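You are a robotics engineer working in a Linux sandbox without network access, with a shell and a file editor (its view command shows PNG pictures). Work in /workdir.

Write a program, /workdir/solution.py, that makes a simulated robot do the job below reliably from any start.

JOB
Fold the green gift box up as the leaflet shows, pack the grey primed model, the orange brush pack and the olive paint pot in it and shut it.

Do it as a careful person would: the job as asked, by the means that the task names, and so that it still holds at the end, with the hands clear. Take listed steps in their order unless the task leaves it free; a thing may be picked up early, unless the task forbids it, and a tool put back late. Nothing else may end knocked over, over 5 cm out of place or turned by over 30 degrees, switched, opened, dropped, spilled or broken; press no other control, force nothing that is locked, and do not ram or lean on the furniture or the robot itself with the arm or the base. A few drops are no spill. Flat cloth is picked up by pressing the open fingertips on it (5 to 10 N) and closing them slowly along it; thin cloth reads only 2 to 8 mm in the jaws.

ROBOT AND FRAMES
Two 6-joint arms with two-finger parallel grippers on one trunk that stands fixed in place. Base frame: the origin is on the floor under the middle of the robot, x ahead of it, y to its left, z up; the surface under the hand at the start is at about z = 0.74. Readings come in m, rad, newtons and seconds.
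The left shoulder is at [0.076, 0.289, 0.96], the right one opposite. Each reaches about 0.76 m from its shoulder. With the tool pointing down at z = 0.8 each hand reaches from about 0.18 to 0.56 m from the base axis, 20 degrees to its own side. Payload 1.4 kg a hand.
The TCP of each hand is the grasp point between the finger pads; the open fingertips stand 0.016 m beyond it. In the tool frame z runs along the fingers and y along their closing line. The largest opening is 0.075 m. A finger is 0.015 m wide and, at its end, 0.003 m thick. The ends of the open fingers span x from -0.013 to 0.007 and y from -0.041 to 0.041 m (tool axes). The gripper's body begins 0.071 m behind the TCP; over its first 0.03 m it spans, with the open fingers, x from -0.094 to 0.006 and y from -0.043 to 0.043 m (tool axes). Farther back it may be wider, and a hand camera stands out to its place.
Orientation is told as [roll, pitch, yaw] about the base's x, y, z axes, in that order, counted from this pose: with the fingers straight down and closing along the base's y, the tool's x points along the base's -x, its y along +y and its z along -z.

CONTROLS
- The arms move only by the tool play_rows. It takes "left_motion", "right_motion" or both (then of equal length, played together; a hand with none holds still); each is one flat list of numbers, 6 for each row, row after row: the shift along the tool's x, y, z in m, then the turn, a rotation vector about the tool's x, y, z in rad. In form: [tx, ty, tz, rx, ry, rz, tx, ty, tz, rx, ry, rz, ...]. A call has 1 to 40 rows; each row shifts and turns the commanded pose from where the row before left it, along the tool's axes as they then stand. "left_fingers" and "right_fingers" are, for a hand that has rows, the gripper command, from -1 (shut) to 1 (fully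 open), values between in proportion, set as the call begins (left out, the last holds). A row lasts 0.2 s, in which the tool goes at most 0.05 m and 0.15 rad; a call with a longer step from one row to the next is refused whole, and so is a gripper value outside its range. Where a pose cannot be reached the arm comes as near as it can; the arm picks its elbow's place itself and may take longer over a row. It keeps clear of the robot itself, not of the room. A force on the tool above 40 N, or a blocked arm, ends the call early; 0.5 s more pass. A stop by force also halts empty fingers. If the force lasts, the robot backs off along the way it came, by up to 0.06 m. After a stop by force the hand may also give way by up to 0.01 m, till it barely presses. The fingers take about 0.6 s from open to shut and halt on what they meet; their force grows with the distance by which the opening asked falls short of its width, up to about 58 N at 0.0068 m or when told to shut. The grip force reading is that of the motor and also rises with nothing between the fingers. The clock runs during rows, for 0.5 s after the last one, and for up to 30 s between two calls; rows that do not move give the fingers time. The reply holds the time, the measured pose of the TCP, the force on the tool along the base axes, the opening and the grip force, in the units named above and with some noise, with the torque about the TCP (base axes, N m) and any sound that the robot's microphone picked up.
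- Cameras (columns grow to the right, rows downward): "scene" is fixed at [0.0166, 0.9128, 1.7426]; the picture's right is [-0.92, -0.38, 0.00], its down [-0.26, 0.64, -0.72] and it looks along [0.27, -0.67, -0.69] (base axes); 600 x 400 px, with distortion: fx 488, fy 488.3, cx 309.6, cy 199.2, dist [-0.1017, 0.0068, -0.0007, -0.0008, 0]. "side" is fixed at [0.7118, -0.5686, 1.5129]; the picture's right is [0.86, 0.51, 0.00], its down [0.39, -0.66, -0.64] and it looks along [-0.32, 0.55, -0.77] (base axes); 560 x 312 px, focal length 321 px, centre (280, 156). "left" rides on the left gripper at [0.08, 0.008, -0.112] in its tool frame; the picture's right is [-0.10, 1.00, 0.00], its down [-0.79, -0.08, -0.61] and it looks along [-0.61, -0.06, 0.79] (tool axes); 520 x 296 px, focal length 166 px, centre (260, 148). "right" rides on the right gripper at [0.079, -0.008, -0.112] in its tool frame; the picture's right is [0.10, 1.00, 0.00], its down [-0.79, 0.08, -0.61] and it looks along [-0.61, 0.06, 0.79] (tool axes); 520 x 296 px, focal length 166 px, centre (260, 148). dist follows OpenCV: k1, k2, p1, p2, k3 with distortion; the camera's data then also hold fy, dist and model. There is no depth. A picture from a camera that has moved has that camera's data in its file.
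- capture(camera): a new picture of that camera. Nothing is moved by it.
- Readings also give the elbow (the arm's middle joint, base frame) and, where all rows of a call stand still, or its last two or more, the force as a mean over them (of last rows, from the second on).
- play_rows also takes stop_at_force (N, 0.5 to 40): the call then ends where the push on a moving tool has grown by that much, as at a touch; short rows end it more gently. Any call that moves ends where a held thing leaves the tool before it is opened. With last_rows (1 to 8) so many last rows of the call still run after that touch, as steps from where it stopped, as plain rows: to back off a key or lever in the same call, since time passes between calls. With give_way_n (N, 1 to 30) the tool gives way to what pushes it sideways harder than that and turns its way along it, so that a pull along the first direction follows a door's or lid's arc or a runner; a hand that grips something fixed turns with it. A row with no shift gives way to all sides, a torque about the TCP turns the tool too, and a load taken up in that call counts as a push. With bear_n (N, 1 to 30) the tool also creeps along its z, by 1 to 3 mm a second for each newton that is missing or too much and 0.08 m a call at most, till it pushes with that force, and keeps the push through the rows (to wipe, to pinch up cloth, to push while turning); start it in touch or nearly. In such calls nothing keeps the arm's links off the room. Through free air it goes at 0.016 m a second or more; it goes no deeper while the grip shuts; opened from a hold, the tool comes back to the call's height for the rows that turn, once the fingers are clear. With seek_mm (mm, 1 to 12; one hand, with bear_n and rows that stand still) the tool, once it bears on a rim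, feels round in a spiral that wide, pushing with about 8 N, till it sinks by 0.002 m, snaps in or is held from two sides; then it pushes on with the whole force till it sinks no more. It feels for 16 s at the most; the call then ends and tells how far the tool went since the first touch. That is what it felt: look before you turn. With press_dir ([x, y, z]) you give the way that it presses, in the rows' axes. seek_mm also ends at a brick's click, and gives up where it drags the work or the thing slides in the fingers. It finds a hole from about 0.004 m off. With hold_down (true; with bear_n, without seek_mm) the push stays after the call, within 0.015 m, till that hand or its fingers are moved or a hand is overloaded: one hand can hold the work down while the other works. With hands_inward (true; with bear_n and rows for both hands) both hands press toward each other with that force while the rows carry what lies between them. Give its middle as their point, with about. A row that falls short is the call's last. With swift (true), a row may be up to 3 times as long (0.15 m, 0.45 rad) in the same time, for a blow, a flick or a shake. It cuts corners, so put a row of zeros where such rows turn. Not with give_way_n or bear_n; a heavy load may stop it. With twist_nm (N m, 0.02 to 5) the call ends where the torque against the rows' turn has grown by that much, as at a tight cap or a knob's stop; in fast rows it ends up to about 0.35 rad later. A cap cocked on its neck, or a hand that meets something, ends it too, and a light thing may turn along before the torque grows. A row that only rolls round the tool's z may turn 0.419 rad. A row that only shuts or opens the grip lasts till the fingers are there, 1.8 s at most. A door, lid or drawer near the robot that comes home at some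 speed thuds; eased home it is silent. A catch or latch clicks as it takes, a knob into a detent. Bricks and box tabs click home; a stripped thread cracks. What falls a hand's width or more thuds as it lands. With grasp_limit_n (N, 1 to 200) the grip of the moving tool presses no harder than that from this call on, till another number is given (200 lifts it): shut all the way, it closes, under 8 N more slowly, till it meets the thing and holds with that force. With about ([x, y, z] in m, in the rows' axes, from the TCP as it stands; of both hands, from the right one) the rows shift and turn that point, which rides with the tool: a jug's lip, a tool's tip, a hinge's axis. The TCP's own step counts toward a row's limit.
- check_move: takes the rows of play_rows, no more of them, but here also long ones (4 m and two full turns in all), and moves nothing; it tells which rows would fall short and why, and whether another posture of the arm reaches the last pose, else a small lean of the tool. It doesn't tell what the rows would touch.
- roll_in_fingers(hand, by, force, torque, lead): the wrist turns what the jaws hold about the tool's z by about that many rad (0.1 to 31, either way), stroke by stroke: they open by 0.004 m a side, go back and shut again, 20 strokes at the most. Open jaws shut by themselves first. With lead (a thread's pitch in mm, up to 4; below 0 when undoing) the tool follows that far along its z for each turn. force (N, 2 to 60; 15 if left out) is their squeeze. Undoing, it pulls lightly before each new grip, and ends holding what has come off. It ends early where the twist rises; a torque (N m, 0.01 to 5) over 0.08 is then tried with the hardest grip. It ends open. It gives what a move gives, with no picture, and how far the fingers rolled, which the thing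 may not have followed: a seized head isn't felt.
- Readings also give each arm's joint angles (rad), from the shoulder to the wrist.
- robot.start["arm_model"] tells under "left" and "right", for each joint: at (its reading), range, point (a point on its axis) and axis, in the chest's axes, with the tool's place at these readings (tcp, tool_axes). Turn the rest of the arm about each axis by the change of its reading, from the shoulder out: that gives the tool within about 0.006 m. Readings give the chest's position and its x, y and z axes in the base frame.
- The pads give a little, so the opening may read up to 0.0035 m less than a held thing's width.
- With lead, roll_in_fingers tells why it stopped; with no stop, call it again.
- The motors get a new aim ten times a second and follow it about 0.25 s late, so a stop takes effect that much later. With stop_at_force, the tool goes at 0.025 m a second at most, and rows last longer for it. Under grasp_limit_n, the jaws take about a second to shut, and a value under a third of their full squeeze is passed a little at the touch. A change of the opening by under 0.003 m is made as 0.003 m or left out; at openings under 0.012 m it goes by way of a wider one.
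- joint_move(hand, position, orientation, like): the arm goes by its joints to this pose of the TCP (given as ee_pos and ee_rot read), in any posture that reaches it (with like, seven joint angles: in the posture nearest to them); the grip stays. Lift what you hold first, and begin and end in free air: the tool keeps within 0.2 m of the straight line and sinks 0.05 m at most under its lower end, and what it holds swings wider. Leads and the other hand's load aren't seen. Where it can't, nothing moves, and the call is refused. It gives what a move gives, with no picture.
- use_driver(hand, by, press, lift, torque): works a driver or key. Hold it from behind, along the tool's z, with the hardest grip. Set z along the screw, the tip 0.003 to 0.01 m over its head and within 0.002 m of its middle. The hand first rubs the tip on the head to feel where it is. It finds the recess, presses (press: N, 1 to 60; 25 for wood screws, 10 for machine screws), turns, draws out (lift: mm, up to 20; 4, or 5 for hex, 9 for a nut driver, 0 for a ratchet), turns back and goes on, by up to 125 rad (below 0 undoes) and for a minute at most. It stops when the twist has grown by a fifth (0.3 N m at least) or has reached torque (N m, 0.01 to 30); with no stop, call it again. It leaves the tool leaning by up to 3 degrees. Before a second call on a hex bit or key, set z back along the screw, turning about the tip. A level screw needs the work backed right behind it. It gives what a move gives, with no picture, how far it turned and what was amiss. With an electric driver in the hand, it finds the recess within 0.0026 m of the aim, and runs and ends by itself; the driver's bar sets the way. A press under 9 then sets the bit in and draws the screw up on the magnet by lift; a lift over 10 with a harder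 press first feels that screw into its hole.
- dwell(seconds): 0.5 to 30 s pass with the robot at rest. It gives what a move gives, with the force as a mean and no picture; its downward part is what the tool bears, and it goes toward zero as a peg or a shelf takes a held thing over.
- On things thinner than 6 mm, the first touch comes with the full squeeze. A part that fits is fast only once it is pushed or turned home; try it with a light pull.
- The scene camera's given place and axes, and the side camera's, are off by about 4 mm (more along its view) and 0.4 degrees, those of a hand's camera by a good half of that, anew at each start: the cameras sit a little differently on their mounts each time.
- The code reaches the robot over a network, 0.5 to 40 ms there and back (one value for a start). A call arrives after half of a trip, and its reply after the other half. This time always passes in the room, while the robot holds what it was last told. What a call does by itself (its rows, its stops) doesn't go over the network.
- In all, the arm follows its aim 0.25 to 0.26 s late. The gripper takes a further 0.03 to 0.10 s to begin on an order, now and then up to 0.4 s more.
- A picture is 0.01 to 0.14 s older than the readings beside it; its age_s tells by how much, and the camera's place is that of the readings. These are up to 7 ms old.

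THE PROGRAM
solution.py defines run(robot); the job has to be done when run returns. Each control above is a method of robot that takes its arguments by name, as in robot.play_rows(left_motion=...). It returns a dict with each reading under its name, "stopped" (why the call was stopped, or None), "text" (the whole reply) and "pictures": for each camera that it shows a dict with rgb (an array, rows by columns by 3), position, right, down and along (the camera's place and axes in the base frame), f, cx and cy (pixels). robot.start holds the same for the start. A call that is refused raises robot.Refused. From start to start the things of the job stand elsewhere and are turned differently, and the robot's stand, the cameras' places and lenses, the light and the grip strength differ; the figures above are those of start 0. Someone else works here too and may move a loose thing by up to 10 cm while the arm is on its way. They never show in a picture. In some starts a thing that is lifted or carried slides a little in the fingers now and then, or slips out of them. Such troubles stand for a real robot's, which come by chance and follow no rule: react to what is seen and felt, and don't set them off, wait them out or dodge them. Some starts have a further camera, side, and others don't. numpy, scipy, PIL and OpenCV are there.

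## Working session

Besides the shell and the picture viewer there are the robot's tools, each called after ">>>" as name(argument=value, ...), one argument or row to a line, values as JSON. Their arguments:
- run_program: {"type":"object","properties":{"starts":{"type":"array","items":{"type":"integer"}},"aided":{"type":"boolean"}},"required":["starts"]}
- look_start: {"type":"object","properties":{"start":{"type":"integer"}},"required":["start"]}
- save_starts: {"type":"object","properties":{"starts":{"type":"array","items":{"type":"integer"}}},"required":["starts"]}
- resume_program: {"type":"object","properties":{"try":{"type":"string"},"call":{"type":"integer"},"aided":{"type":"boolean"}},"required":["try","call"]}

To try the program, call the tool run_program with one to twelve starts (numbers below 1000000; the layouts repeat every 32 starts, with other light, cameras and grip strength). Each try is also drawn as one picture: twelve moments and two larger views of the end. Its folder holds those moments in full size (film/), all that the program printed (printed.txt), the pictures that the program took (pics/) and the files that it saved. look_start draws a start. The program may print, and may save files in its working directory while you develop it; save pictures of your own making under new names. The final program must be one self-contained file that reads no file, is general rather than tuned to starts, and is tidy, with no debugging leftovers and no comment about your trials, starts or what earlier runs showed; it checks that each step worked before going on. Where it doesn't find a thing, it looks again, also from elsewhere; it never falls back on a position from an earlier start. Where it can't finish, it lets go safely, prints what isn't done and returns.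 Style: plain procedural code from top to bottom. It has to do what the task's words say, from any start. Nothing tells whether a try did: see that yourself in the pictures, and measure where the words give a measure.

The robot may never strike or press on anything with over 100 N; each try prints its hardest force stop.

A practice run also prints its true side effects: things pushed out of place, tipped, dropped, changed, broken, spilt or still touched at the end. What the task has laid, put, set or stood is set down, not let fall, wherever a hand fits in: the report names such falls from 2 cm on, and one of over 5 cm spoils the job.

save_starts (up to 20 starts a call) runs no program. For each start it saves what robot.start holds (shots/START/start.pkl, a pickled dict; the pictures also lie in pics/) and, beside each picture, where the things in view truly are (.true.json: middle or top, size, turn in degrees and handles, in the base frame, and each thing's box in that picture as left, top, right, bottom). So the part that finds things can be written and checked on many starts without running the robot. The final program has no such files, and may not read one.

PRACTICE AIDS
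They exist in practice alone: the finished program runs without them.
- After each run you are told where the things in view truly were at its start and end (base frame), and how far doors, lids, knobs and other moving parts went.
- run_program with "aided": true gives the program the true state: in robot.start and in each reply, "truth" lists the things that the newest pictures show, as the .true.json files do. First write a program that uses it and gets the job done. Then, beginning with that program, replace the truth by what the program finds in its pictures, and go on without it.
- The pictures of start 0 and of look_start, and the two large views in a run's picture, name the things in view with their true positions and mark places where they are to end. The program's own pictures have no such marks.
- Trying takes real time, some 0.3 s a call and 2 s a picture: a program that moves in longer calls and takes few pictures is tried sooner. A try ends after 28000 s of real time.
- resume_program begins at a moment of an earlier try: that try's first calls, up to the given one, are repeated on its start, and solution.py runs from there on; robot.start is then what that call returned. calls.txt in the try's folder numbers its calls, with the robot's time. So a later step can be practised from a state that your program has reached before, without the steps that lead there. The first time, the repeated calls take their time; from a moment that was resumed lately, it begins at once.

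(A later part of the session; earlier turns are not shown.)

```bash
cd /workdir; cat src/f_jobs.py; cat dev/dbg.py dev/dry.py
```

```text
def sweep_job(S):
    def edge(roll, push, lift, out=48):
        return step(out, -1.4, -10 - roll / 2, (-push, lift), 22, folds={'roll': roll, 'near side': roll})
    steps = [step(60, 40, -10, finger=22), step(60, 7, -10, finger=22), step(60, -1.4, -10, (0, -3), 22), step(48, -1.4, -10, (-7, -2), 22)]
    steps += [edge(roll, 7, 1.4 * min(1, roll / 12)) for roll in (1, 6, 12, 20, 30, 40, 48, 56)]
    steps += [edge(45, 7, 0.3), edge(35, 5, 0.3), edge(26, 4, 0.3), edge(24, 0, 0, 73)]
    tipped = [{**S.folds, 'roll': roll, 'near side': roll} for roll in (20, 40, 58)]
    work = crease_ways(S, 'far side', steps, (0, -20, 20, -40, 40), range(-24, 25, 12), 0.044)
    aid = hold_ways(S, [(-104.4, y) for y in (0, -30, 30)], (3.5, 0, -17), states=tipped)
    return job([work], [aid], in_line=(1, 0.021))


def fold_steps(name, radius, first):
    up = [polar(angle, radius, push=(0, -3 - 2 * (angle > 100)), folds={name: angle, 'roll': 0}) for angle in (first, 72, 90, 108, 125)]
    down = [polar(angle, radius, push=(0, -2), folds={name: angle, 'roll': 0}) for angle in (108, 90, 72)]
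    return up + down + [polar(72, radius, back=55, folds={name: 70, 'roll': 0})]


def far_side_job(S, hands=SIDE):
    tilt = -35 - S.folds['roll']
    steps = [step(32, 0, tilt, back=back) for back in (25, -12)] + fold_steps('far side', 21, 55)
    return job([crease_ways(S, 'far side', steps, (0, -20, 20, -40, 40), opening=0.055, hands=hands)])


def near_side_job(S):
    work = []
    for tilt in (-40, -34, -28):
        steps = [step(62, 40, tilt, finger=21), step(62, 7, tilt, finger=21), step(62, -1.4, tilt, (0, -3), 21), step(30, -1.4, tilt, (-4, -3), 21),
                 step(28, -1.4, tilt, (-2, -3), 5)] + fold_steps('near side', 34, 90 + tilt)
        work.append(crease_ways(S, 'near side', steps, (0, -25, 25, -50, 50), opening=0.036))
        work[-1].cost += (tilt + 40) / 30
    return job(work)


def press_job(S, name):
    def onto(angle, radius, *push):
        return polar(angle, radius, 0, push=push, finger=-3, folds={name: angle})
    steps = [step(50, 74, finger=-3), step(45, 29, finger=-3), onto(100, 33, -3, 0), onto(125, 34, -4, -4), onto(138, 35, -4, -9), onto(147, 35, -5, -16),
             onto(138, 35, -2, -5), onto(115, 34, -1, 0), step(20, 34, finger=-3), step(20, 74, finger=-3)]
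    aid = hold_ways(S, [(x, y) for x in (0, -40, 40) for y in (-100, 100, -150, 160)], PANELS[name].axes @ [2, 0, -14])
    return job([crease_ways(S, name, steps, (0, -20, 20), range(-24, 25, 12), 0.0)], [aid])


def ear_job(S, name, top):
    now, side = S.folds[name], {PANELS[name].parent: 88}
    first, rest = max(now + 10, 10), 0.6 * top + 4
    def at(angle, radius=36, **more):
        return polar(angle, radius, folds={name: angle, **side}, **more)
    middle = (first + now) / 2
    steps = [polar(middle, 38, first - 90, back=back) for back in (50, 0)]
    steps += [at(angle) for angle in np.linspace(first, top, 5)] + [at((top + rest) / 2), at(rest), at(rest, back=50)]
    work = crease_ways(S, name, steps, [0], [s * a for s in (1, -1) for a in (90, 78, 102, 66, 114)], 0.04, best_lean=90)
    aid = hold_ways(S, [(x, y) for x in (0, -60, 60) for y in (-40, 40, -150, 160)], (0, 0, -12))
    aid.cost += 4 * length(aid.spot / 1000 - PANELS[name].crease[:2])
    return job([keep_off_card(S, work, range(2, 7), [name])], [aid])


def front_job(S):
    def link(wall, inner, *push, roll=0):
        folds = {'front wall': wall, 'wall top': inner - wall, 'roll': roll}
        return step(49 * cos(wall) + 25 * cos(inner), 49 * sin(wall) + 25 * sin(inner), inner - 90, push or (0, 0), folds=folds)
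    steps = [step(125, 69, -46, finger=28), step(115, 13, -46, finger=28), step(80, 13, -46, finger=28), step(78, 13, -46),
             link(25, 55, 0, 3), link(50, 70, -4, 3), link(75, 80, -5, 1), link(90, 88, -5, 0), link(80, 85), link(58, 78), link(58, 78)]
    steps[-1].back = 0.06
    work = crease_ways(S, 'front wall', steps, [-50], opening=0.05)
    sign = 1.0
    steps = [step(10, 79, -3), polar(87, 26, -3), step(0, 70, -3), step(1, 40, -2, (0, -5)), step(1, 26, -2, (0, -8), along=4 * sign),
             step(1, 26, -2, (0, -8), along=5 * sign), polar(90, 26, 2), step(0, 79)]
    aid = crease_ways(S, 'near side', steps, (-15, -30, 0, 15), opening=0.02)
    return job([work], [aid], (slice(2, 9), slice(2, 6)))


def upright_job(S, name, angle):
    steps = [polar(90, 28, back=50), polar(90, 28), polar(angle, 28, folds={name: angle})]
    return job([keep_off_card(S, crease_ways(S, name, steps, (0, -20, 20)), [1], [name], 0.04)])


def roll_job(S):
    def upon(angle, radius, normal, toward):
        c, s = cos(angle), sin(angle)
        return step(-radius * s + 1.4 * c, 49 + radius * c + 1.4 * s, 0, (toward * s - normal * c, -normal * s - toward * c), -29)
    steps = [step(85, 119, finger=-29), step(85, 65, finger=-29), step(40, 71, 0, (-1, 0), -29), upon(0, 36, 3, 0), upon(25, 32, 5, 1.5),
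             upon(45, 24, 7, 3), upon(65, 18, 10, 3), upon(85, 17, 13, 2), upon(100, 17, 17, 0), step(-16, 43, 0, (2, -24), -29),
             step(-16, 24, 0, (3, -8), -29), step(-3, 17, 0, (0, -4)), step(-3, 11, 0, (0, -20)), step(-3, 11), step(-3, 63),
             step(-6, 61), step(-6, 51, 0, (0, -10)), step(-6, 51, 0, (0, -20)), step(-6, 51, 0, (0, -30)), step(-6, 51), step(-3, 90)]
    work = crease_ways(S, 'front wall', steps, (0, -12, 12), range(-24, 25, 12), 0.055)
    aid = hold_ways(S, [(x, y) for x in (0, -20, 20) for y in (13, 28, 43)], (0, -2, -18))
    return job([work], [aid], in_line=(0, 0.021))


def wall_grip(S, steps, shifts=(0, -25, 25)):
    return crease_ways(S, 'front wall', steps, shifts, range(-30, 31, 15), 0.045)


def back_job(S):
    def tray(pitch, push, back=0):
        return step(-3.3, 23, push=(0, -push), back=back, folds={'pitch': pitch})
    def flap(pitch, wall, lid, back=0, push=0):
        return step(19, 0, -90, (3 * push, 1.5 * push), back=back, folds={'pitch': pitch, 'back wall': wall, 'lid': lid})
    aid = wall_grip(S, [tray(0, 0, 60), tray(0, 0), tray(12, 3), tray(25, 3), tray(12, 4), tray(0, 8)])
    steps = [flap(25, 0, 0, 60), flap(25, 0, 0), flap(12, 13, 0)] + [flap(0, wall, 0, push=1) for wall in (25, 45, 70, 91)]
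    steps += [flap(0, 93, 0), flap(0, 70, 0), flap(0, 54, 0), flap(0, 54, 0, 50)]
    work = crease_ways(S, 'flap', steps, (0, -30, 30), range(-30, 31, 15), 0.06, own=True)
    return job([work], [aid], (slice(None), [5]))


def twist_job(S, name, first, top, shifts):
    now, wall, rest = S.folds[name], S.folds['back wall'], 0.595 * top + 2
    middle, last, work = (first + now) / 2 if now > 30 else first, max(rest, first - 10), []
    for end in (15, 30, 45, 60, 75):
        steps = [polar(middle, 20, first - 90, back=back) for back in (45, 0)] + [polar(first, 20, folds={name: first})]
        steps += [polar(angle, 20, folds={name: angle, 'back wall': wall + (end - wall) * share})
                  for angle, share in (((first + top) / 2, 0.5), (top, 1), ((top + rest) / 2, 0.5))]
        steps += [polar(last, 20, folds={name: last}), polar(last, 20, back=45, folds={name: rest})]
        work.append(keep_off_card(S, crease_ways(S, name, steps, shifts, range(-75, 76, 15), 0.03), (2, 3, 4), [name]))
        work[-1].cost += abs(end - wall) / 200
    aid = wall_grip(S, [step(-3.3, 23, back=60), step(-3.3, 23), step(-3.3, 23, push=(0, -8))])
    return job(work, [aid], (slice(None), [2]))


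def shut_job(S):
    def ledge(out, up, tilt, *push):
        return step(out, up, tilt, push or (0, 0))
    def lid(wall, angle, tilt, push, out=122, off=0, finger=0, brace=0):
        a = wall + angle
        return step(out, -3 - off, -tilt - a, (-brace * cos(a), push + brace * sin(a)), finger, folds={'back wall': wall, 'lid': angle})
    steps = [ledge(-5, 90, -30), ledge(-13, 66, -30), ledge(-13, 55, -30, 0, -3), ledge(-13, 55, -30, -2, -17), ledge(-13, 55, -30, 0, -3),
             ledge(-11, 60, -30), ledge(34, 70, -30), ledge(30, 72, -12), ledge(18, 72, -12, -1.5, 0), ledge(4, 64, -12, -3.5, 0),
             ledge(-8, 60, -12, -4.5, 0), ledge(-6, 54, -12, -4.5, -2), ledge(-4, 55, -12, -3, 0), ledge(25, 60, -12), ledge(30, 120, -12)]
    aid = crease_ways(S, 'front wall', steps, [0], (0, -10, 10, -20, 20), 0.04, flips=[0])
    wall = S.folds['back wall']
    steps = [lid(wall, 0, 58, 0, 175, 22), lid(wall, 0, 58, 0, 125, 12), lid(50, 0, 58, 0.5), lid(70, 0, 55, 1), lid(90, 0, 52, 1.5), lid(90, 20, 48, 2),
             lid(90, 40, 45, 2.3, 100), lid(90, 48, 42, 2.6, 72)]
    steps += [lid(90, angle, tilt, push, out, 0, -37, brace) for angle, tilt, push, out, brace in (
        (48, 42, 2.6, 70, 0), (57, 40, 3, 64, 0), (66, 40, 3.2, 58, 0), (66, 40, 3.2, 56, 1), (67, 40, 3.2, 56, 3), (68, 40, 3.2, 56, 4),
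        (77, 36, 6, 58, 4), (84, 32, 9, 58, 2), (90, 26, 16, 64, 0), (90, 26, 0, 64, 0))] + [lid(90, 90, 26, 0, 60, 60, -37)]
    work = crease_ways(S, 'lid', steps, [0], range(-30, 31, 15), 0.07, own=True)
    return job([work], [aid], (slice(0, 6), [3]))


def truth(r):
    return {t['name'].replace('green gift box','').strip() or 'box':t for t in r.get('truth',[])}
SHORT={'left side':'LS','right side':'RS','left front ear':'LF','right front ear':'RF','left back ear':'LB','right back ear':'RB','front wall':'FW','wall top':'WT','inner wall':'IW','back wall':'BW','lid':'LID','left lid wing':'LW','right lid wing':'RW','lid flap':'FL'}
def tr(S,*cams,sync=False):
    d={}
    for c in cams: d.update(truth(S.robot.capture(camera=c)))
    if 'back wall' not in d and 'lid' in d and 'box' in d:
        bs=np.radians(np.arange(-5,100,0.5)); l=np.radians(d['lid']['now']); ya=np.radians(d['box']['yaw']); v=np.array(d['lid']['centre'])-d['box']['centre']; v=np.array([-v[0]*np.sin(ya)+v[1]*np.cos(ya),v[2]])*1e3
        d['back wall']={'now':np.degrees(bs[np.argmin(np.hypot(76.6+49*np.cos(bs)+71.4*np.cos(bs+l)-v[0],49*np.sin(bs)+71.4*np.sin(bs+l)-v[1]))])}
    s=''; old=S.__dict__.setdefault('seen',{})
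    for k,v in SHORT.items():
        if k in d: S.folds[k.replace('lid wing','wing').replace('lid flap','flap')]=d[k]['now']
        if k in d and abs(d[k]['now']-old.get(k,0))>1.5: s+=f" {v}={d[k]['now']:.0f}"; old[k]=d[k]['now']
    if 'box' in d:
        b=np.r_[d['box']['centre'][:2],np.radians(d['box']['yaw'])]+S.gauge; c=np.r_[(b-S.box)[:2]*1e3,np.degrees(b-S.box)[2],(d['box']['centre'][2]-0.7415)*1e3]
        if np.abs(c-getattr(S,'shown',0)).max()>2: s+=f" box={c.round().astype(int)}"; S.shown=c
        if sync: S.box=b; S.shown=0
    return s
def dump(S,name='state.pkl'):
    pickle.dump({k:v for k,v in S.__dict__.items() if k not in('robot','reply')},open(name,'wb'))
class Spy:
    def __init__(s,r): s.r=r; s.start=r.start; s.Refused=r.Refused
    def __getattr__(s,n):
        def f(**k):
            r=getattr(s.r,n)(**k)
            for l in r.get('text','').split('\n'):
                if l.strip() and not l.startswith(('time','left_','right_','chest','left joints','right joints','truth','taken')): print('  >>',n,r.get('time'),l[:150])
            return r
        return f
def load(robot,path):
    robot=Spy(robot)
    S=SimpleNamespace(robot=robot,reply=robot.start); S.folds={n:0.0 for n in PANELS}; S.__dict__.update(pickle.load(open(path,'rb'))); return S
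def load_old(robot,path):
    B=pickle.load(open(path,'rb')); B0=pickle.load(open('/workdir/runs/005_start22/state.pkl','rb'))
    return SimpleNamespace(robot=robot,reply=robot.start,folds={n:0.0 for n in PANELS},offset=B['off'],mount=B['mount'],box=B['box'],command={h:backward(h,*B['cmd'][h]) for h in SIDE},gauge=B0['box']-[0.38,0.076,np.radians(2)])
def D(S,way,steps,look=True,tag='',cams=None,**k):
    p,F=do(S,way,steps,**k); h=way.hand
    ex={k:str(v)[:60] for k,v in S.reply.items() if 'sound' in k or 'hear' in k}
    print(f"{tag} {h[0]} {np.round(steps[-1][:4]).astype(int)} d={(p-steps[-1][:3]).round().astype(int)} F={F.round().astype(int)} w={S.reply[h+'_gripper_width']*1e3:.0f} o={length(read_pose(S.reply,h)[0]-forward(h,S.command[h])[0])*1e3:.0f}".replace('  ',' ').replace('  ',' ').replace('[ ','['),ex or '',tr(S,*(cams or (h,))) if look else '')
    return p,F
def show(way,tag=''):
    print('pick',tag,way.hand,f"shift={way.shift*1e3:.0f} flip={way.flip} lean={np.degrees(way.lean):.0f} score={way.score:.2f}",getattr(way,'ramp','')); return way
def why(S,way,steps,opening):
    poses=strokes(way.origin,way.outward,steps,way.flip,way.lean); rest,cmd=aim(S,way.hand,*poses)
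    b=balls(way.hand,rest,opening); bulk=b[:,FINGER_BALLS:]
    print('pick room',np.minimum(joint_room(rest),joint_room(cmd)).round(2),'body',(body_gap(way.hand,b)*1e3).round(),'over table',(((bulk[...,2]-bulk[...,3]).min(-1)-TABLE)*1e3).round(), 'z',((poses[0][:,2]-TABLE)*1e3).round())
import sys,pickle,os,io,contextlib
os.makedirs('/workdir/tmp/dry',exist_ok=True); os.chdir('/workdir/tmp/dry')
g={}; exec(open('/workdir/solution.py').read(),g)
class Fake:
    class Refused(Exception): pass
    def __init__(s): s.start=pickle.load(open('/workdir/shots/22/start.pkl','rb')); s.r=dict(s.start); s.r['truth']=[]; s.n=0
    def play_rows(s,**k):
        s.n+=1
        for h in ('left','right'):
            if h+'_fingers' in k: s.r[h+'_gripper_width']=max(0.003,(k[h+'_fingers']+1)*0.0375) if k.get('grasp_limit_n',99)>20 else 0.068
        return dict(s.r)
    def capture(s,camera): return dict(s.r)
    def joint_move(s,**k): return dict(s.r)
    def dwell(s,**k): return dict(s.r)
f=Fake(); buf=io.StringIO()
try:
    with contextlib.redirect_stdout(buf): g['run'](f)
    print('dry ok',f.n,'calls'); print('\n'.join(l for l in buf.getvalue().split('\n') if 'GAP' in l or 'pick' in l))
except SystemExit: print('\n'.join(buf.getvalue().split('\n')[-2:]),'after',f.n,'calls')
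except Exception as e:
    import traceback; print('\n'.join(l for l in buf.getvalue().split('\n') if 'pick' in l)); print(traceback.format_exc()[-400:])
```

```bash
cd /workdir; cat dev/steps.py dev/lid.py
```

```text
def link(a, b, r, *more):
    a, b = np.radians([a, b])
    return (49 * np.cos(a) + r * np.cos(b), 0, 1.4 + 49 * np.sin(a) + r * np.sin(b), np.degrees(b) - 90, 0) + more
def over(angle, r, push, finger=-29):
    c, s = np.cos(np.radians(angle)), np.sin(np.radians(angle))
    return (-4 - r * s + 1.4 * c, 0, 50 + r * c + 1.4 * s, 0, finger, -push * c, 0, -push * s)
def mark(S,name):
    tr(S,'side',sync=True); dump(S,name+'.pkl'); print('##',name,S.reply['time'],S.box[:2],np.degrees(S.box[2]).round(1),' '.join(f'{v}={S.seen[k]:.0f}' for k,v in SHORT.items() if k in S.seen))
def move_to(S,goal):
    slide(S,goal+(goal-S.box)*0.25,[(x,y) for x in (-0.03,0.0,0.03) for y in (-0.15,-0.04,0.04,0.17)]); S.box=goal
    for h in SIDE: park(S,h)
def ears(S,which=None,top=130,first=10):
    spots=[(x,y) for x in (-0.06,0.0,0.06) for y in (-0.15,-0.04,0.04,0.16)]
    for end,sy in (('front',-1),('back',1)):
        for side,sx in (('right',1),('left',-1)):
            name=f'{side} {end} ear'; sn=side+' side'
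            if which and name not in which: continue
            stages=[({name:t,sn:87 if first<50 else 91},b,o,(0,0,0)) for t,b,o in ((first,0.05,0.016*(first<50)),(first,0,0.016*(first<50)),(first,0,0),(max(60,first),0,0),(90,0,0),(112,0,0),(top,0,0),(110,0,0),(top*0.6+4,0,0),(top*0.6+4,0.05,0))]
            ways=grip_ways(S,name,[(0.118*sx,0.108*sy),(0.120*sx,0.113*sy)],90+90*sx+np.array([0,-12,12,-24,24]),stages)
            w,H,sc=pair_up(S,ways,holds_on(S,spots,(0,0,-12),on_box(S,0.09*sx,0.07*sy))); print('pick',name,w.hand,w.flip,np.degrees(w.heading),w.spot,round(w.room,2),spots[H.spot],round(sc,2)); hand=w.hand
            hold(S,H); travel(S,hand,aim(S,hand,*w.poses)[1][0],opening=0.075 if first<50 else 0.04,grasp_limit_n=200)
            follow(S,w,slice(1,2)); F(S,w,slice(2,3),speed=0.006,opening=0,still=2); print(S.reply[hand+'_gripper_width'])
            F(S,w,slice(3,7),speed=0.015,still=2); S.robot.dwell(seconds=20); follow(S,w,slice(7,9)); follow(S,w,slice(8,9),opening=0.024,still=2); F(S,w,slice(9,None),speed=0.03)
            park(S,hand); unhold(S,H); tr(S,'side',sync=True)
def front_up(S):
    name='left side'; a=S.folds[name]
    sl=[(10,0,80,-3),arc(87,26,-3),(0,0,26+45,-3),(1,0,27,-2,0,0,0,-8)]
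    L=find_ways(S,['left'],*crease_of(S,name),sl,(-15,-30),range(-36,37,12),0.045,None,raised(S,[name]))
    h=32; x0=-50
    sr=[(125,0,70,-46,28),(115,0,h-18,-46,28),(80,0,h-18,-46,28),(78,0,h-18,-46,0),link(25,55,25,0,0,3),link(50,70,25,-4,0,3),link(75,80,25,-5,0,1),link(90,88,25,-5,0,0)]
    Rr=find_ways(S,['right'],*crease_of(S,'front wall'),sr,(x0,),range(-36,37,12),0.05)
    best=max(((min(l.merit,r.merit,(gap(swept(S,l,sl[2:],0).reshape(1,-1,4),swept(S,r,sr[3:],0))[0]-0.01)/0.02),i,j) for i,l in enumerate(L[:20]) for j,r in enumerate(Rr[:8])))
    l,r=L[best[1]],Rr[best[2]]; print('pick',best[0])
    approach(S,l,sl[0],opening=0.045,grasp_limit_n=200); do(S,l,sl[1:2]); D(S,l,sl[1:2],opening=0,still=3); D(S,l,sl[2:3],cams=('side','left'))
    approach(S,r,sr[0],opening=0.05,grasp_limit_n=200); do(S,r,sr[1:2]); do(S,r,sr[2:3],speed=0.01); D(S,r,sr[3:4],opening=0,still=3,cams=('side','right'))
    ll=[(1,0,26+15,-2,0,0,0,-5),(1,0,27,-2,0,0,4,-8),(1,0,27,-2,0,0,5,-8),(1,0,27,-2,0,0,5,-8)]
    for k in range(2):
        play(S,{'left':joints_for(S,l,ll[2*k:2*k+2])[1],'right':joints_for(S,r,sr[4+2*k:6+2*k])[1]},0.015)
        D(S,r,sr[5+2*k:6+2*k],still=3*k+1,cams=('side','right'))
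    S.robot.dwell(seconds=25)
    do(S,r,[link(80,85,25),link(58,78,25)]); do(S,r,[link(58,78,25)],opening=0.04,still=2); do(S,r,[link(58,78,90)]); park(S,'right')
    do(S,l,[arc(90,26,2)],still=2); do(S,l,[arc(90,26,2)],opening=0.04,still=2); do(S,l,[(0,0,80,0)]); park(S,'left'); print(tr(S,'side',sync=True))
    st=[(0,0,80,0),arc(88,28,0),arc(92,28,3)]
    w=show(find_ways(S,SIDE,*crease_of(S,'right side'),st,(0,-20,20),range(-36,37,12),0.04,None,raised(S,['right side']))[0])
    approach(S,w,st[0],opening=0.04); do(S,w,st[1:2]); D(S,w,st[2:],opening=0,still=5); do(S,w,st[2:],opening=0.03,still=2); do(S,w,st[:1]); park(S,w.hand)
def ang(S,*c):
    d={}
    for cam in c: d.update(truth(S.robot.capture(camera=cam)))
    print('   ',[d[k]['now'] if k in d else None for k in ('front wall','wall top','inner wall')])
def upon(angle, r, normal, toward):
    c, s = np.cos(np.radians(angle)), np.sin(np.radians(angle))
    return (-r * s + 1.4 * c, 0, 50.5 + r * c + 1.4 * s, 0, -29, -normal * c + toward * s, 0, -normal * s - toward * c)
def roll(S):
    o,u=crease_of(S,'front wall'); A=turn(2,u)
    st=[(85,0,120,0,-29),(85,0,66,0,-29),(40,0,72,0,-29,-1,0,0),upon(0,36,3,0),upon(25,32,5,1.5),upon(45,24,7,3),upon(65,18,10,3),upon(85,17,13,2),upon(100,17,17,0),
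        (-16,0,44,0,-29,2,0,-24),(-16,0,25,0,-29,3,0,-8),(-3,0,18,0,0,0,0,-4),(-3,0,12,0,0,0,0,-20)]
    ways=find_ways(S,['right'],o,u,st,(0,-12,12),range(-24,25,12),0.055)
    spots=np.array([o+A@[-d,y,0] for d in (0.09,0.105,0.12) for y in (-0.02,0,0.02)])
    holds={h:find_holds(S,h,spots,u+np.radians([0,45,90,135]),A@[2,0,-18],raised(S),0.0) for h in SIDE}
    w,H,sc=with_holder(S,ways,lambda way:way.steps[2:],holds,0.021); print('pick',sc,(H.origin-o)@A,w.shift,w.flip,w.lean)
    hold(S,H); approach(S,w,st[0],opening=0.055,grasp_limit_n=200); do(S,w,st[1:3])
    c=('side',w.hand)
    for k in range(3,9): D(S,w,st[k:k+1],speed=0.01,still=1,cams=c)
    S.robot.dwell(seconds=10); ang(S,*c)
    D(S,w,st[9:10],speed=0.008,still=2,cams=c); D(S,w,st[10:11],speed=0.012,still=1,cams=c)
    D(S,w,st[11:12],speed=0.006,opening=0,grasp_limit_n=24,still=12,cams=c); ang(S,*c)
    D(S,w,st[12:],speed=0.01,still=4,cams=c); ang(S,*c)
    do(S,w,[(-3,0,12,0)]); D(S,w,[(-3,0,12,0)],opening=0.02,still=2,cams=c); ang(S,*c); D(S,w,[(-3,0,64,0)],cams=c); print(tr(S,'side',sync=True))
    w.origin=crease_of(S,'front wall')[0]+w.shift*A[:,1]
    D(S,w,[(-6,0,62,0)],opening=0,grasp_limit_n=200,still=2,cams=c)
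    for f in (0,10,20,30):
        D(S,w,[(-6,0,52,0,0,0,0,-f)],speed=0.01,still=2,look=False); ang(S,*c)
        if 'heard' in S.reply: break
    D(S,w,[(-6,0,52,0),(-3,0,90,0)],cams=c); unhold(S,H)
def onto(a,r,fo,fu): return arc(a,r,0,-3,fo,0,fu)
def press_sides(S,f=16):
    for name in ('right side','left side'):
        o,u=crease_of(S,name); A=turn(2,u)
        st=[(50,0,75,0,-3),(45,0,30,0,-3),onto(100,33,-3,0),onto(125,34,-4,-4),onto(138,35,-4,-9),onto(147,35,-0.3*f,-f),onto(138,35,-2,-5),onto(115,34,-1,0),(20,0,35,0,-3),(20,0,75,0,-3)]
        ways=find_ways(S,SIDE,o,u,st,(0,-20,20),range(-24,25,12),0.0)
        spots=np.array([on_box(S,x,y) for x in (-0.04,0.0,0.04) for y in (-0.15,-0.1,0.1,0.16)])
        holds={h:find_holds(S,h,spots,u+np.radians([0,45,90,135]),A@[2,0,-14],raised(S),0.0) for h in SIDE}
        w,H,sc=with_holder(S,ways,lambda way:way.steps[1:],holds); print('pick',w.hand,sc); hold(S,H); approach(S,w,st[0],opening=0)
        do(S,w,st[:6],speed=0.015); S.robot.dwell(seconds=28); D(S,w,st[5:6],still=1,cams=('side',w.hand)); D(S,w,st[6:],speed=0.025,cams=('side',w.hand))
        park(S,w.hand); unhold(S,H); tr(S,'side',sync=True)
Z=(0,0,0)
DOUBLE=('wall top','inner wall','left front ear','right front ear')
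def spheres_of(S,w): return balls(w.hand,aim(S,w.hand,*w.poses)[1],w.opening)
def best_pair(S,A,B,pairs):
    sa,sb=[spheres_of(S,w) for w in A[:25]],[spheres_of(S,w) for w in B[:25]]
    sc,i,j=max((min(a.merit,b.merit,(min(gap(x[i][None],y[j])[0] for i,j in pairs)-0.012)/0.02)+0.1*(a.merit+b.merit),m,n) for m,(a,x) in enumerate(zip(A,sa)) for n,(b,y) in enumerate(zip(B,sb)))
    for w in (A[i],B[j]): print('pick',w.hand,'spot',w.spot,'head',round(np.degrees(w.heading)),'flip',w.flip,round(w.score,2),round(sc,2))
    return A[i],B[j]
def both(S,a,pa,b,pb,speed=0.02,**k):
    play(S,{a.hand:aim(S,a.hand,*[x[pa] for x in a.poses])[1],b.hand:aim(S,b.hand,*[x[pb] for x in b.poses])[1]},speed,**k)
def back_up(S,lid=30):
    down=(0,0,-8)
    A=grip_ways(S,'front wall',[(x,-0.1) for x in (0,-0.025,0.025)],90+np.array([0,-15,15,-30,30]),[({'floor':t},b,-0.0033,p) for t,b,p in ((0,0.06,Z),(0,0,Z),(12,0,(0,0,-3)),(25,0,(0,0,-3)),(12,0,(0,0,-4)),(0,0,down))],['right'],0.045,also=DOUBLE)
    B=grip_ways(S,'flap',[(x,0.287) for x in (0,-0.03,0.03)],-90+np.array([0,-15,15,-30,30]),[({'floor':t,'back wall':b,'lid':l},k,0,turn(0,np.radians(b))@[0,3,1.5]*(t==0 and b!=54 and l==0 and k==0)) for t,b,l,k in ((25,0,0,0.06),(25,0,0,0),(12,13,0,0),(0,25,0,0),(0,45,0,0),(0,70,0,0),(0,91,0,0),(0,93,lid,0),(0,70,lid*0.7,0),(0,54,lid*0.4,0),(0,54,lid*0.4,0.05))],['left'],0.06)
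    a,b=best_pair(S,A,B,[(5,6),(5,7)])
    travel(S,'right',aim(S,'right',*a.poses)[1][0],opening=0.045,grasp_limit_n=200); follow(S,a,slice(1,2)); F(S,a,slice(1,2),opening=0,still=3); print(S.reply['right_gripper_width'])
    F(S,a,slice(2,4),speed=0.015,still=2)
    travel(S,'left',aim(S,'left',*b.poses)[1][0],0.2,opening=0.075,grasp_limit_n=200); F(S,b,slice(1,2),speed=0.015); F(S,b,slice(1,2),opening=0,still=3); print(S.reply['left_gripper_width'])
    both(S,a,slice(4,6),b,slice(2,4),0.015); F(S,b,slice(4,7),speed=0.02,still=2); F(S,b,slice(7,8),speed=0.02,still=2); S.robot.dwell(seconds=25)
    F(S,b,slice(8,10)); follow(S,b,slice(9,10),opening=0.05,still=2); F(S,b,slice(10,11),still=2)
    return a,b

def hinge_frame(S, name, folds, own=False):
    """The crease of a panel and its axes (out, along, up) on the parent, or on the panel itself."""
    panel = PANELS[name]
    M, t = frames(folds.get('box', S.box), {**S.folds, **folds})[name if own else panel.parent]
    return M @ panel.crease + t, M @ turn(2, panel.outward)


def hinge_ways(S, name, stages, shifts, leans, hands=SIDE, opening=0.03, things=None, own=False, flips=(1, -1), tilts=(0,)):
    shift, flip, lean, more = grid(np.array(shifts) / 1000, flips, np.radians(leans), tilts)
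    points, turns, tips, forces = [], [], [], []
    for folds, step in stages:
        step = np.array(tuple(step) + (0,) * (9 - len(step)), float)
        o, A = hinge_frame(S, name, folds, own)
        R = A @ turn(1, -np.radians(step[3] + more)) @ turn(0, lean) @ turn(2, -flip * np.pi / 2) @ np.diag([-1.0, 1, -1])
        points.append(o + A @ step[:3] / 1000 + shift[:, None] * A[:, 1] - step[8] / 1000 * R[..., 2])
        turns.append(R)
        tips.append(TIP + flip[:, None] * [0, step[4] / 1000, 0])
        forces.append(np.broadcast_to(A @ step[5:8], points[-1].shape))
    poses = [np.stack(a, 1) for a in (points, turns, tips, forces)]
    ways = []
    for hand in hands:
        score = rate(S, hand, poses, opening, None, things)
        ways += [SimpleNamespace(hand=hand, poses=[a[i] for a in poses], opening=opening, score=score[i], shift=shift[i], flip=flip[i], lean=lean[i], more=more[i],
                                 merit=score[i] - 0.4 * abs(lean[i]) - 0.007 * abs(more[i]) - 2 * abs(shift[i] - shift[0])) for i in np.flatnonzero(score > -0.2)]
    return sorted(ways, key=lambda way: -way.merit)


def polar(angle, radius, tilt=None, back=0):
    return (radius * np.cos(np.radians(angle)), 0, radius * np.sin(np.radians(angle)), angle - 90 if tilt is None else tilt, 0, 0, 0, 0, back)


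def card_gap(points, tips, R):
    q = ((points - tips[..., None, :]) @ R) + TIP
    f = (q @ FINGER_FACES[:, :3].T - FINGER_FACES[:, 3]).max(-1)
    body = (np.abs(q - [-0.044, 0, -0.086]) - [0.05, 0.043, 0.015]).max(-1)
    rest = np.min([length(q - np.array([x, y, z]) / 1000) - r / 1000 for x, y, z, r, k in HAND_BALLS[7:]], 0)
    return np.minimum(np.minimum(f, body - 0.003), rest - 0.003).min(-1)


def route(S, hand, goal, opening=0.075, **options):
    things = np.r_[raised(S)[::2], balls(OTHER[hand], S.command[OTHER[hand]]) + [0, 0, 0, 0.02]]
    start, rng = S.command[hand], np.random.default_rng(0)
    def cost(vias):
        knots = np.r_[[start], vias, [goal]]
        path = np.concatenate([np.linspace(a, b, int(np.abs(b - a).max() / 0.05) + 2) for a, b in zip(knots, knots[1:])])
        b = balls(hand, path, opening)
        room = np.minimum(np.minimum(gap(b, things), body_gap(hand, b) + 0.015), (b[..., 2] - b[..., 3]).min(-1) - TABLE - 0.02)
        return (np.maximum(0.03 - room, 0) ** 2).sum() * 2000 + length(np.diff(knots, axis=0)).sum() + 100 * np.maximum(0.03 - joint_room(vias), 0).sum(), room.min()
    def backed(q, d):
        p, R = forward(hand, q)
        return backward(hand, p - d * R[:, 2], R)
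    best = min([np.array([f(start), f(goal)]) for f in (lambda q: q, lambda q: backed(q, 0.04), lambda q: lifted(hand, q, 0.15), lambda q: lifted(hand, q, 0.25))], key=lambda v: cost(v)[0])
    least = cost(best)
    for k in range(150):
        if least[1] > 0.028: break
        trial = best + rng.normal(0, 0.3 * 0.988 ** k, (2, 6)) * (rng.random((2, 6)) < 0.4)
        c = cost(trial)
        if c[0] < least[0]: best, least = trial, c
    if least[1] < 0.008: print('pick route room', round(least[1], 3))
    play(S, {hand: list(best) + [goal]}, 0.045, opening=opening, **options)


def twist_ways(S, name, first, top, shifts, hands, r=20):
    rest, bw, now = 0.595 * top + 2, S.folds['back wall'], S.folds[name]
    ways = []
    for end in (15, 30, 45, 60, 75):
        mid = (first + now) / 2 if now > 30 else first
        stages = [({name: now}, polar(mid, r, first - 90, 45)), ({name: now}, polar(mid, r, first - 90)), ({name: first}, polar(first, r))]
        stages += [({name: t, 'back wall': bw + (end - bw) * k}, polar(t, r)) for t, k in (((first + top) / 2, 0.5), (top, 1), ((top + rest) / 2, 0.5))]
        last = max(rest, first - 10)
        stages += [({name: last}, polar(last, r)), ({name: rest}, polar(last, r, None, 45))]
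        found = hinge_ways(S, name, stages, shifts, range(-75, 76, 15), hands)
        for w in found:
            room = 1
            for k in (2, 3, 4):
                others = np.concatenate([PANELS[n].mesh @ M.T + t for n, (M, t) in frames(S.box, {**S.folds, **stages[k][0]}).items() if n != name])
                room = min(room, (card_gap(others, w.poses[0][k], w.poses[1][k]) - 0.0005) / 0.003)
            room = min(room, (gap(spheres_of(S, w), balls(OTHER[w.hand], S.command[OTHER[w.hand]], 0)).min() - 0.02) / 0.02)
            w.merit += min(room - w.score, 0) - abs(end - bw) / 200; w.score = min(w.score, room); w.end = end
        ways += found
    return sorted(ways, key=lambda w: -w.merit)


def showh(w, tag=''):
    print('pick', tag, w.hand, round(w.score, 2), round(w.shift * 1e3), round(np.degrees(w.lean)), int(w.flip), w.more, getattr(w, 'end', '')); return w


def twist(S, name, first, top, shifts, hands=('left',), wait=20):
    w = showh(twist_ways(S, name, first, top, shifts, hands)[0], name); c = ('side', w.hand)
    route(S, w.hand, aim(S, w.hand, *w.poses)[1][0], 0.075, grasp_limit_n=200)
    follow(S, w, slice(1, 2), still=1); F(S, w, slice(2, 3), opening=0, speed=0.004, still=3, cams=c); print(S.reply[w.hand + '_gripper_width'])
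    F(S, w, slice(3, 5), still=2, cams=c)
    if wait: S.robot.dwell(seconds=wait)
    follow(S, w, slice(5, 7)); follow(S, w, slice(6, 7), opening=0.03, still=2); F(S, w, slice(7, 8), cams=c); S.folds[name] = 0.58 * top


def carry(S, a, goal):
    p, R, tip, f = [x[-1] for x in a.poses]; P = []; T = []
    for box in np.linspace(S.box, goal, 6):
        M = turn(2, box[2] - S.box[2]); P.append(M @ (p - [*S.box[:2], 0]) + [*box[:2], 0]); T.append(M @ R)
    a.poses = [np.array(P + P[-1:]), np.array(T + T[-1:]), np.tile(tip, (7, 1)), np.array([0 * f] * 6 + [f])]
    print('pick carry', rate(S, a.hand, [x[None] for x in a.poses], 0))
    follow(S, a, slice(0, 7), 0.015); S.box = np.array(goal)


def shut(S):
    c = ('side', 'left'); b0 = S.folds['back wall']
    st = [({}, s) for s in ((-5, 0, 90, -30), (-13, 0, 66, -30), (-13, 0, 55, -30, 0, 0, 0, -3), (-13, 0, 55, -30, 0, -2, 0, -17), (-13, 0, 55, -30, 0, 0, 0, -3), (-11, 0, 60, -30), (34, 0, 70, -30),
                            (30, 0, 72, -12), (18, 0, 72, -12, 0, -1.5), (4, 0, 64, -12, 0, -4.5), (-8, 0, 60, -12, 0, -7.5), (-6, 0, 54, -12, 0, -7, 0, -2), (-4, 0, 55, -12, 0, -3), (25, 0, 60, -12), (30, 0, 120, -12))]
    h = showh(hinge_ways(S, 'front wall', st, (0,), (0, -10, 10, -20, 20), ['right'], 0.04, flips=(0,))[0])
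    def on(b, l, tau, f, s=122, off=0, finger=0, brace=0):
        a = np.radians(b + l)
        return ({'back wall': b, 'lid': l}, (s, 0, -3 - off, -tau - b - l, finger, -brace * np.cos(a), 0, f + brace * np.sin(a)))
    st = [on(b0, 0, 58, 0, 175, 22), on(b0, 0, 58, 0, 125, 12), on(50, 0, 58, 0.5), on(70, 0, 55, 1), on(90, 0, 52, 1.5), on(90, 20, 48, 2), on(90, 40, 45, 2.3, 100), on(90, 48, 42, 2.6, 72),
          on(90, 48, 42, 2.6, 70, 0, -37), on(90, 57, 40, 3, 64, 0, -37), on(90, 66, 40, 3.2, 58, 0, -37), on(90, 66, 40, 3.2, 56, 0, -37, 1), on(90, 67, 40, 3.2, 56, 0, -37, 3.5), on(90, 68, 40, 3.2, 56, 0, -37, 6.5),
          on(90, 77, 36, 6, 58, 0, -37, 6), on(90, 84, 32, 9, 58, 0, -37, 2), on(90, 90, 26, 16, 64, 0, -37, 0), on(90, 90, 26, 0, 64, 0, -37), on(90, 90, 26, 0, 60, 60, -37)]
    w = showh(hinge_ways(S, 'lid', st, (0,), range(-30, 31, 15), ['left'], 0.07, own=True)[0])
    print('pick gap', gap(spheres_of(S, w), spheres_of(S, h)[3]).round(3), gap(spheres_of(S, w)[13:14], spheres_of(S, h)[10]).round(3))
    print('pick rear tip', (((w.poses[0] + apply(w.poses[1], -2 * (w.poses[2] - TIP)) - on_box(S, 0, 0)) @ turn(2, S.box[2]))[8:, 1:] * 1e3).round().tolist())
    route(S, 'right', aim(S, 'right', *h.poses)[1][0], 0.04); follow(S, h, slice(1, 2), still=2, fix=1); follow(S, h, slice(2, 3), speed=0.004); F(S, h, slice(3, 4), still=2, cams=('right',))
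    route(S, 'left', aim(S, 'left', *w.poses)[1][0], 0.0); c = ('side', 'right')
    F(S, w, slice(1, 8), speed=0.012, still=1, cams=c); F(S, w, slice(8, 9), speed=0.012, opening=0.072, still=1, cams=c)
    F(S, h, slice(4, 8), speed=0.015, cams=c); F(S, w, slice(9, 11), speed=0.006, still=1, cams=c); mark(S, 'b')
    for k in range(5):
        both(S, w, slice(11 + k, 12 + k), h, slice(8 + k, 9 + k), 0.006, still=1)
        print(k, *[np.round(v @ turn(2, S.box[2]) * m)[1:] for x, i in ((w, 11 + k), (h, 8 + k)) for v, m in zip(felt(S, x.hand, x.poses[2][i]) - np.array([x.poses[0][i], [0, 0, 0]]), (1e3, 1))], tr(S, *c))
    F(S, h, slice(13, 15), speed=0.015, cams=c); route(S, 'right', home(S, 'right'), 0.0)
    F(S, w, slice(16, 17), speed=0.012, still=2); S.robot.dwell(seconds=25); F(S, w, slice(17, 19), speed=0.012)
    route(S, 'left', home(S, 'left'), 0.0); mark(S, 'c'); S.robot.dwell(seconds=30); mark(S, 'd')
```

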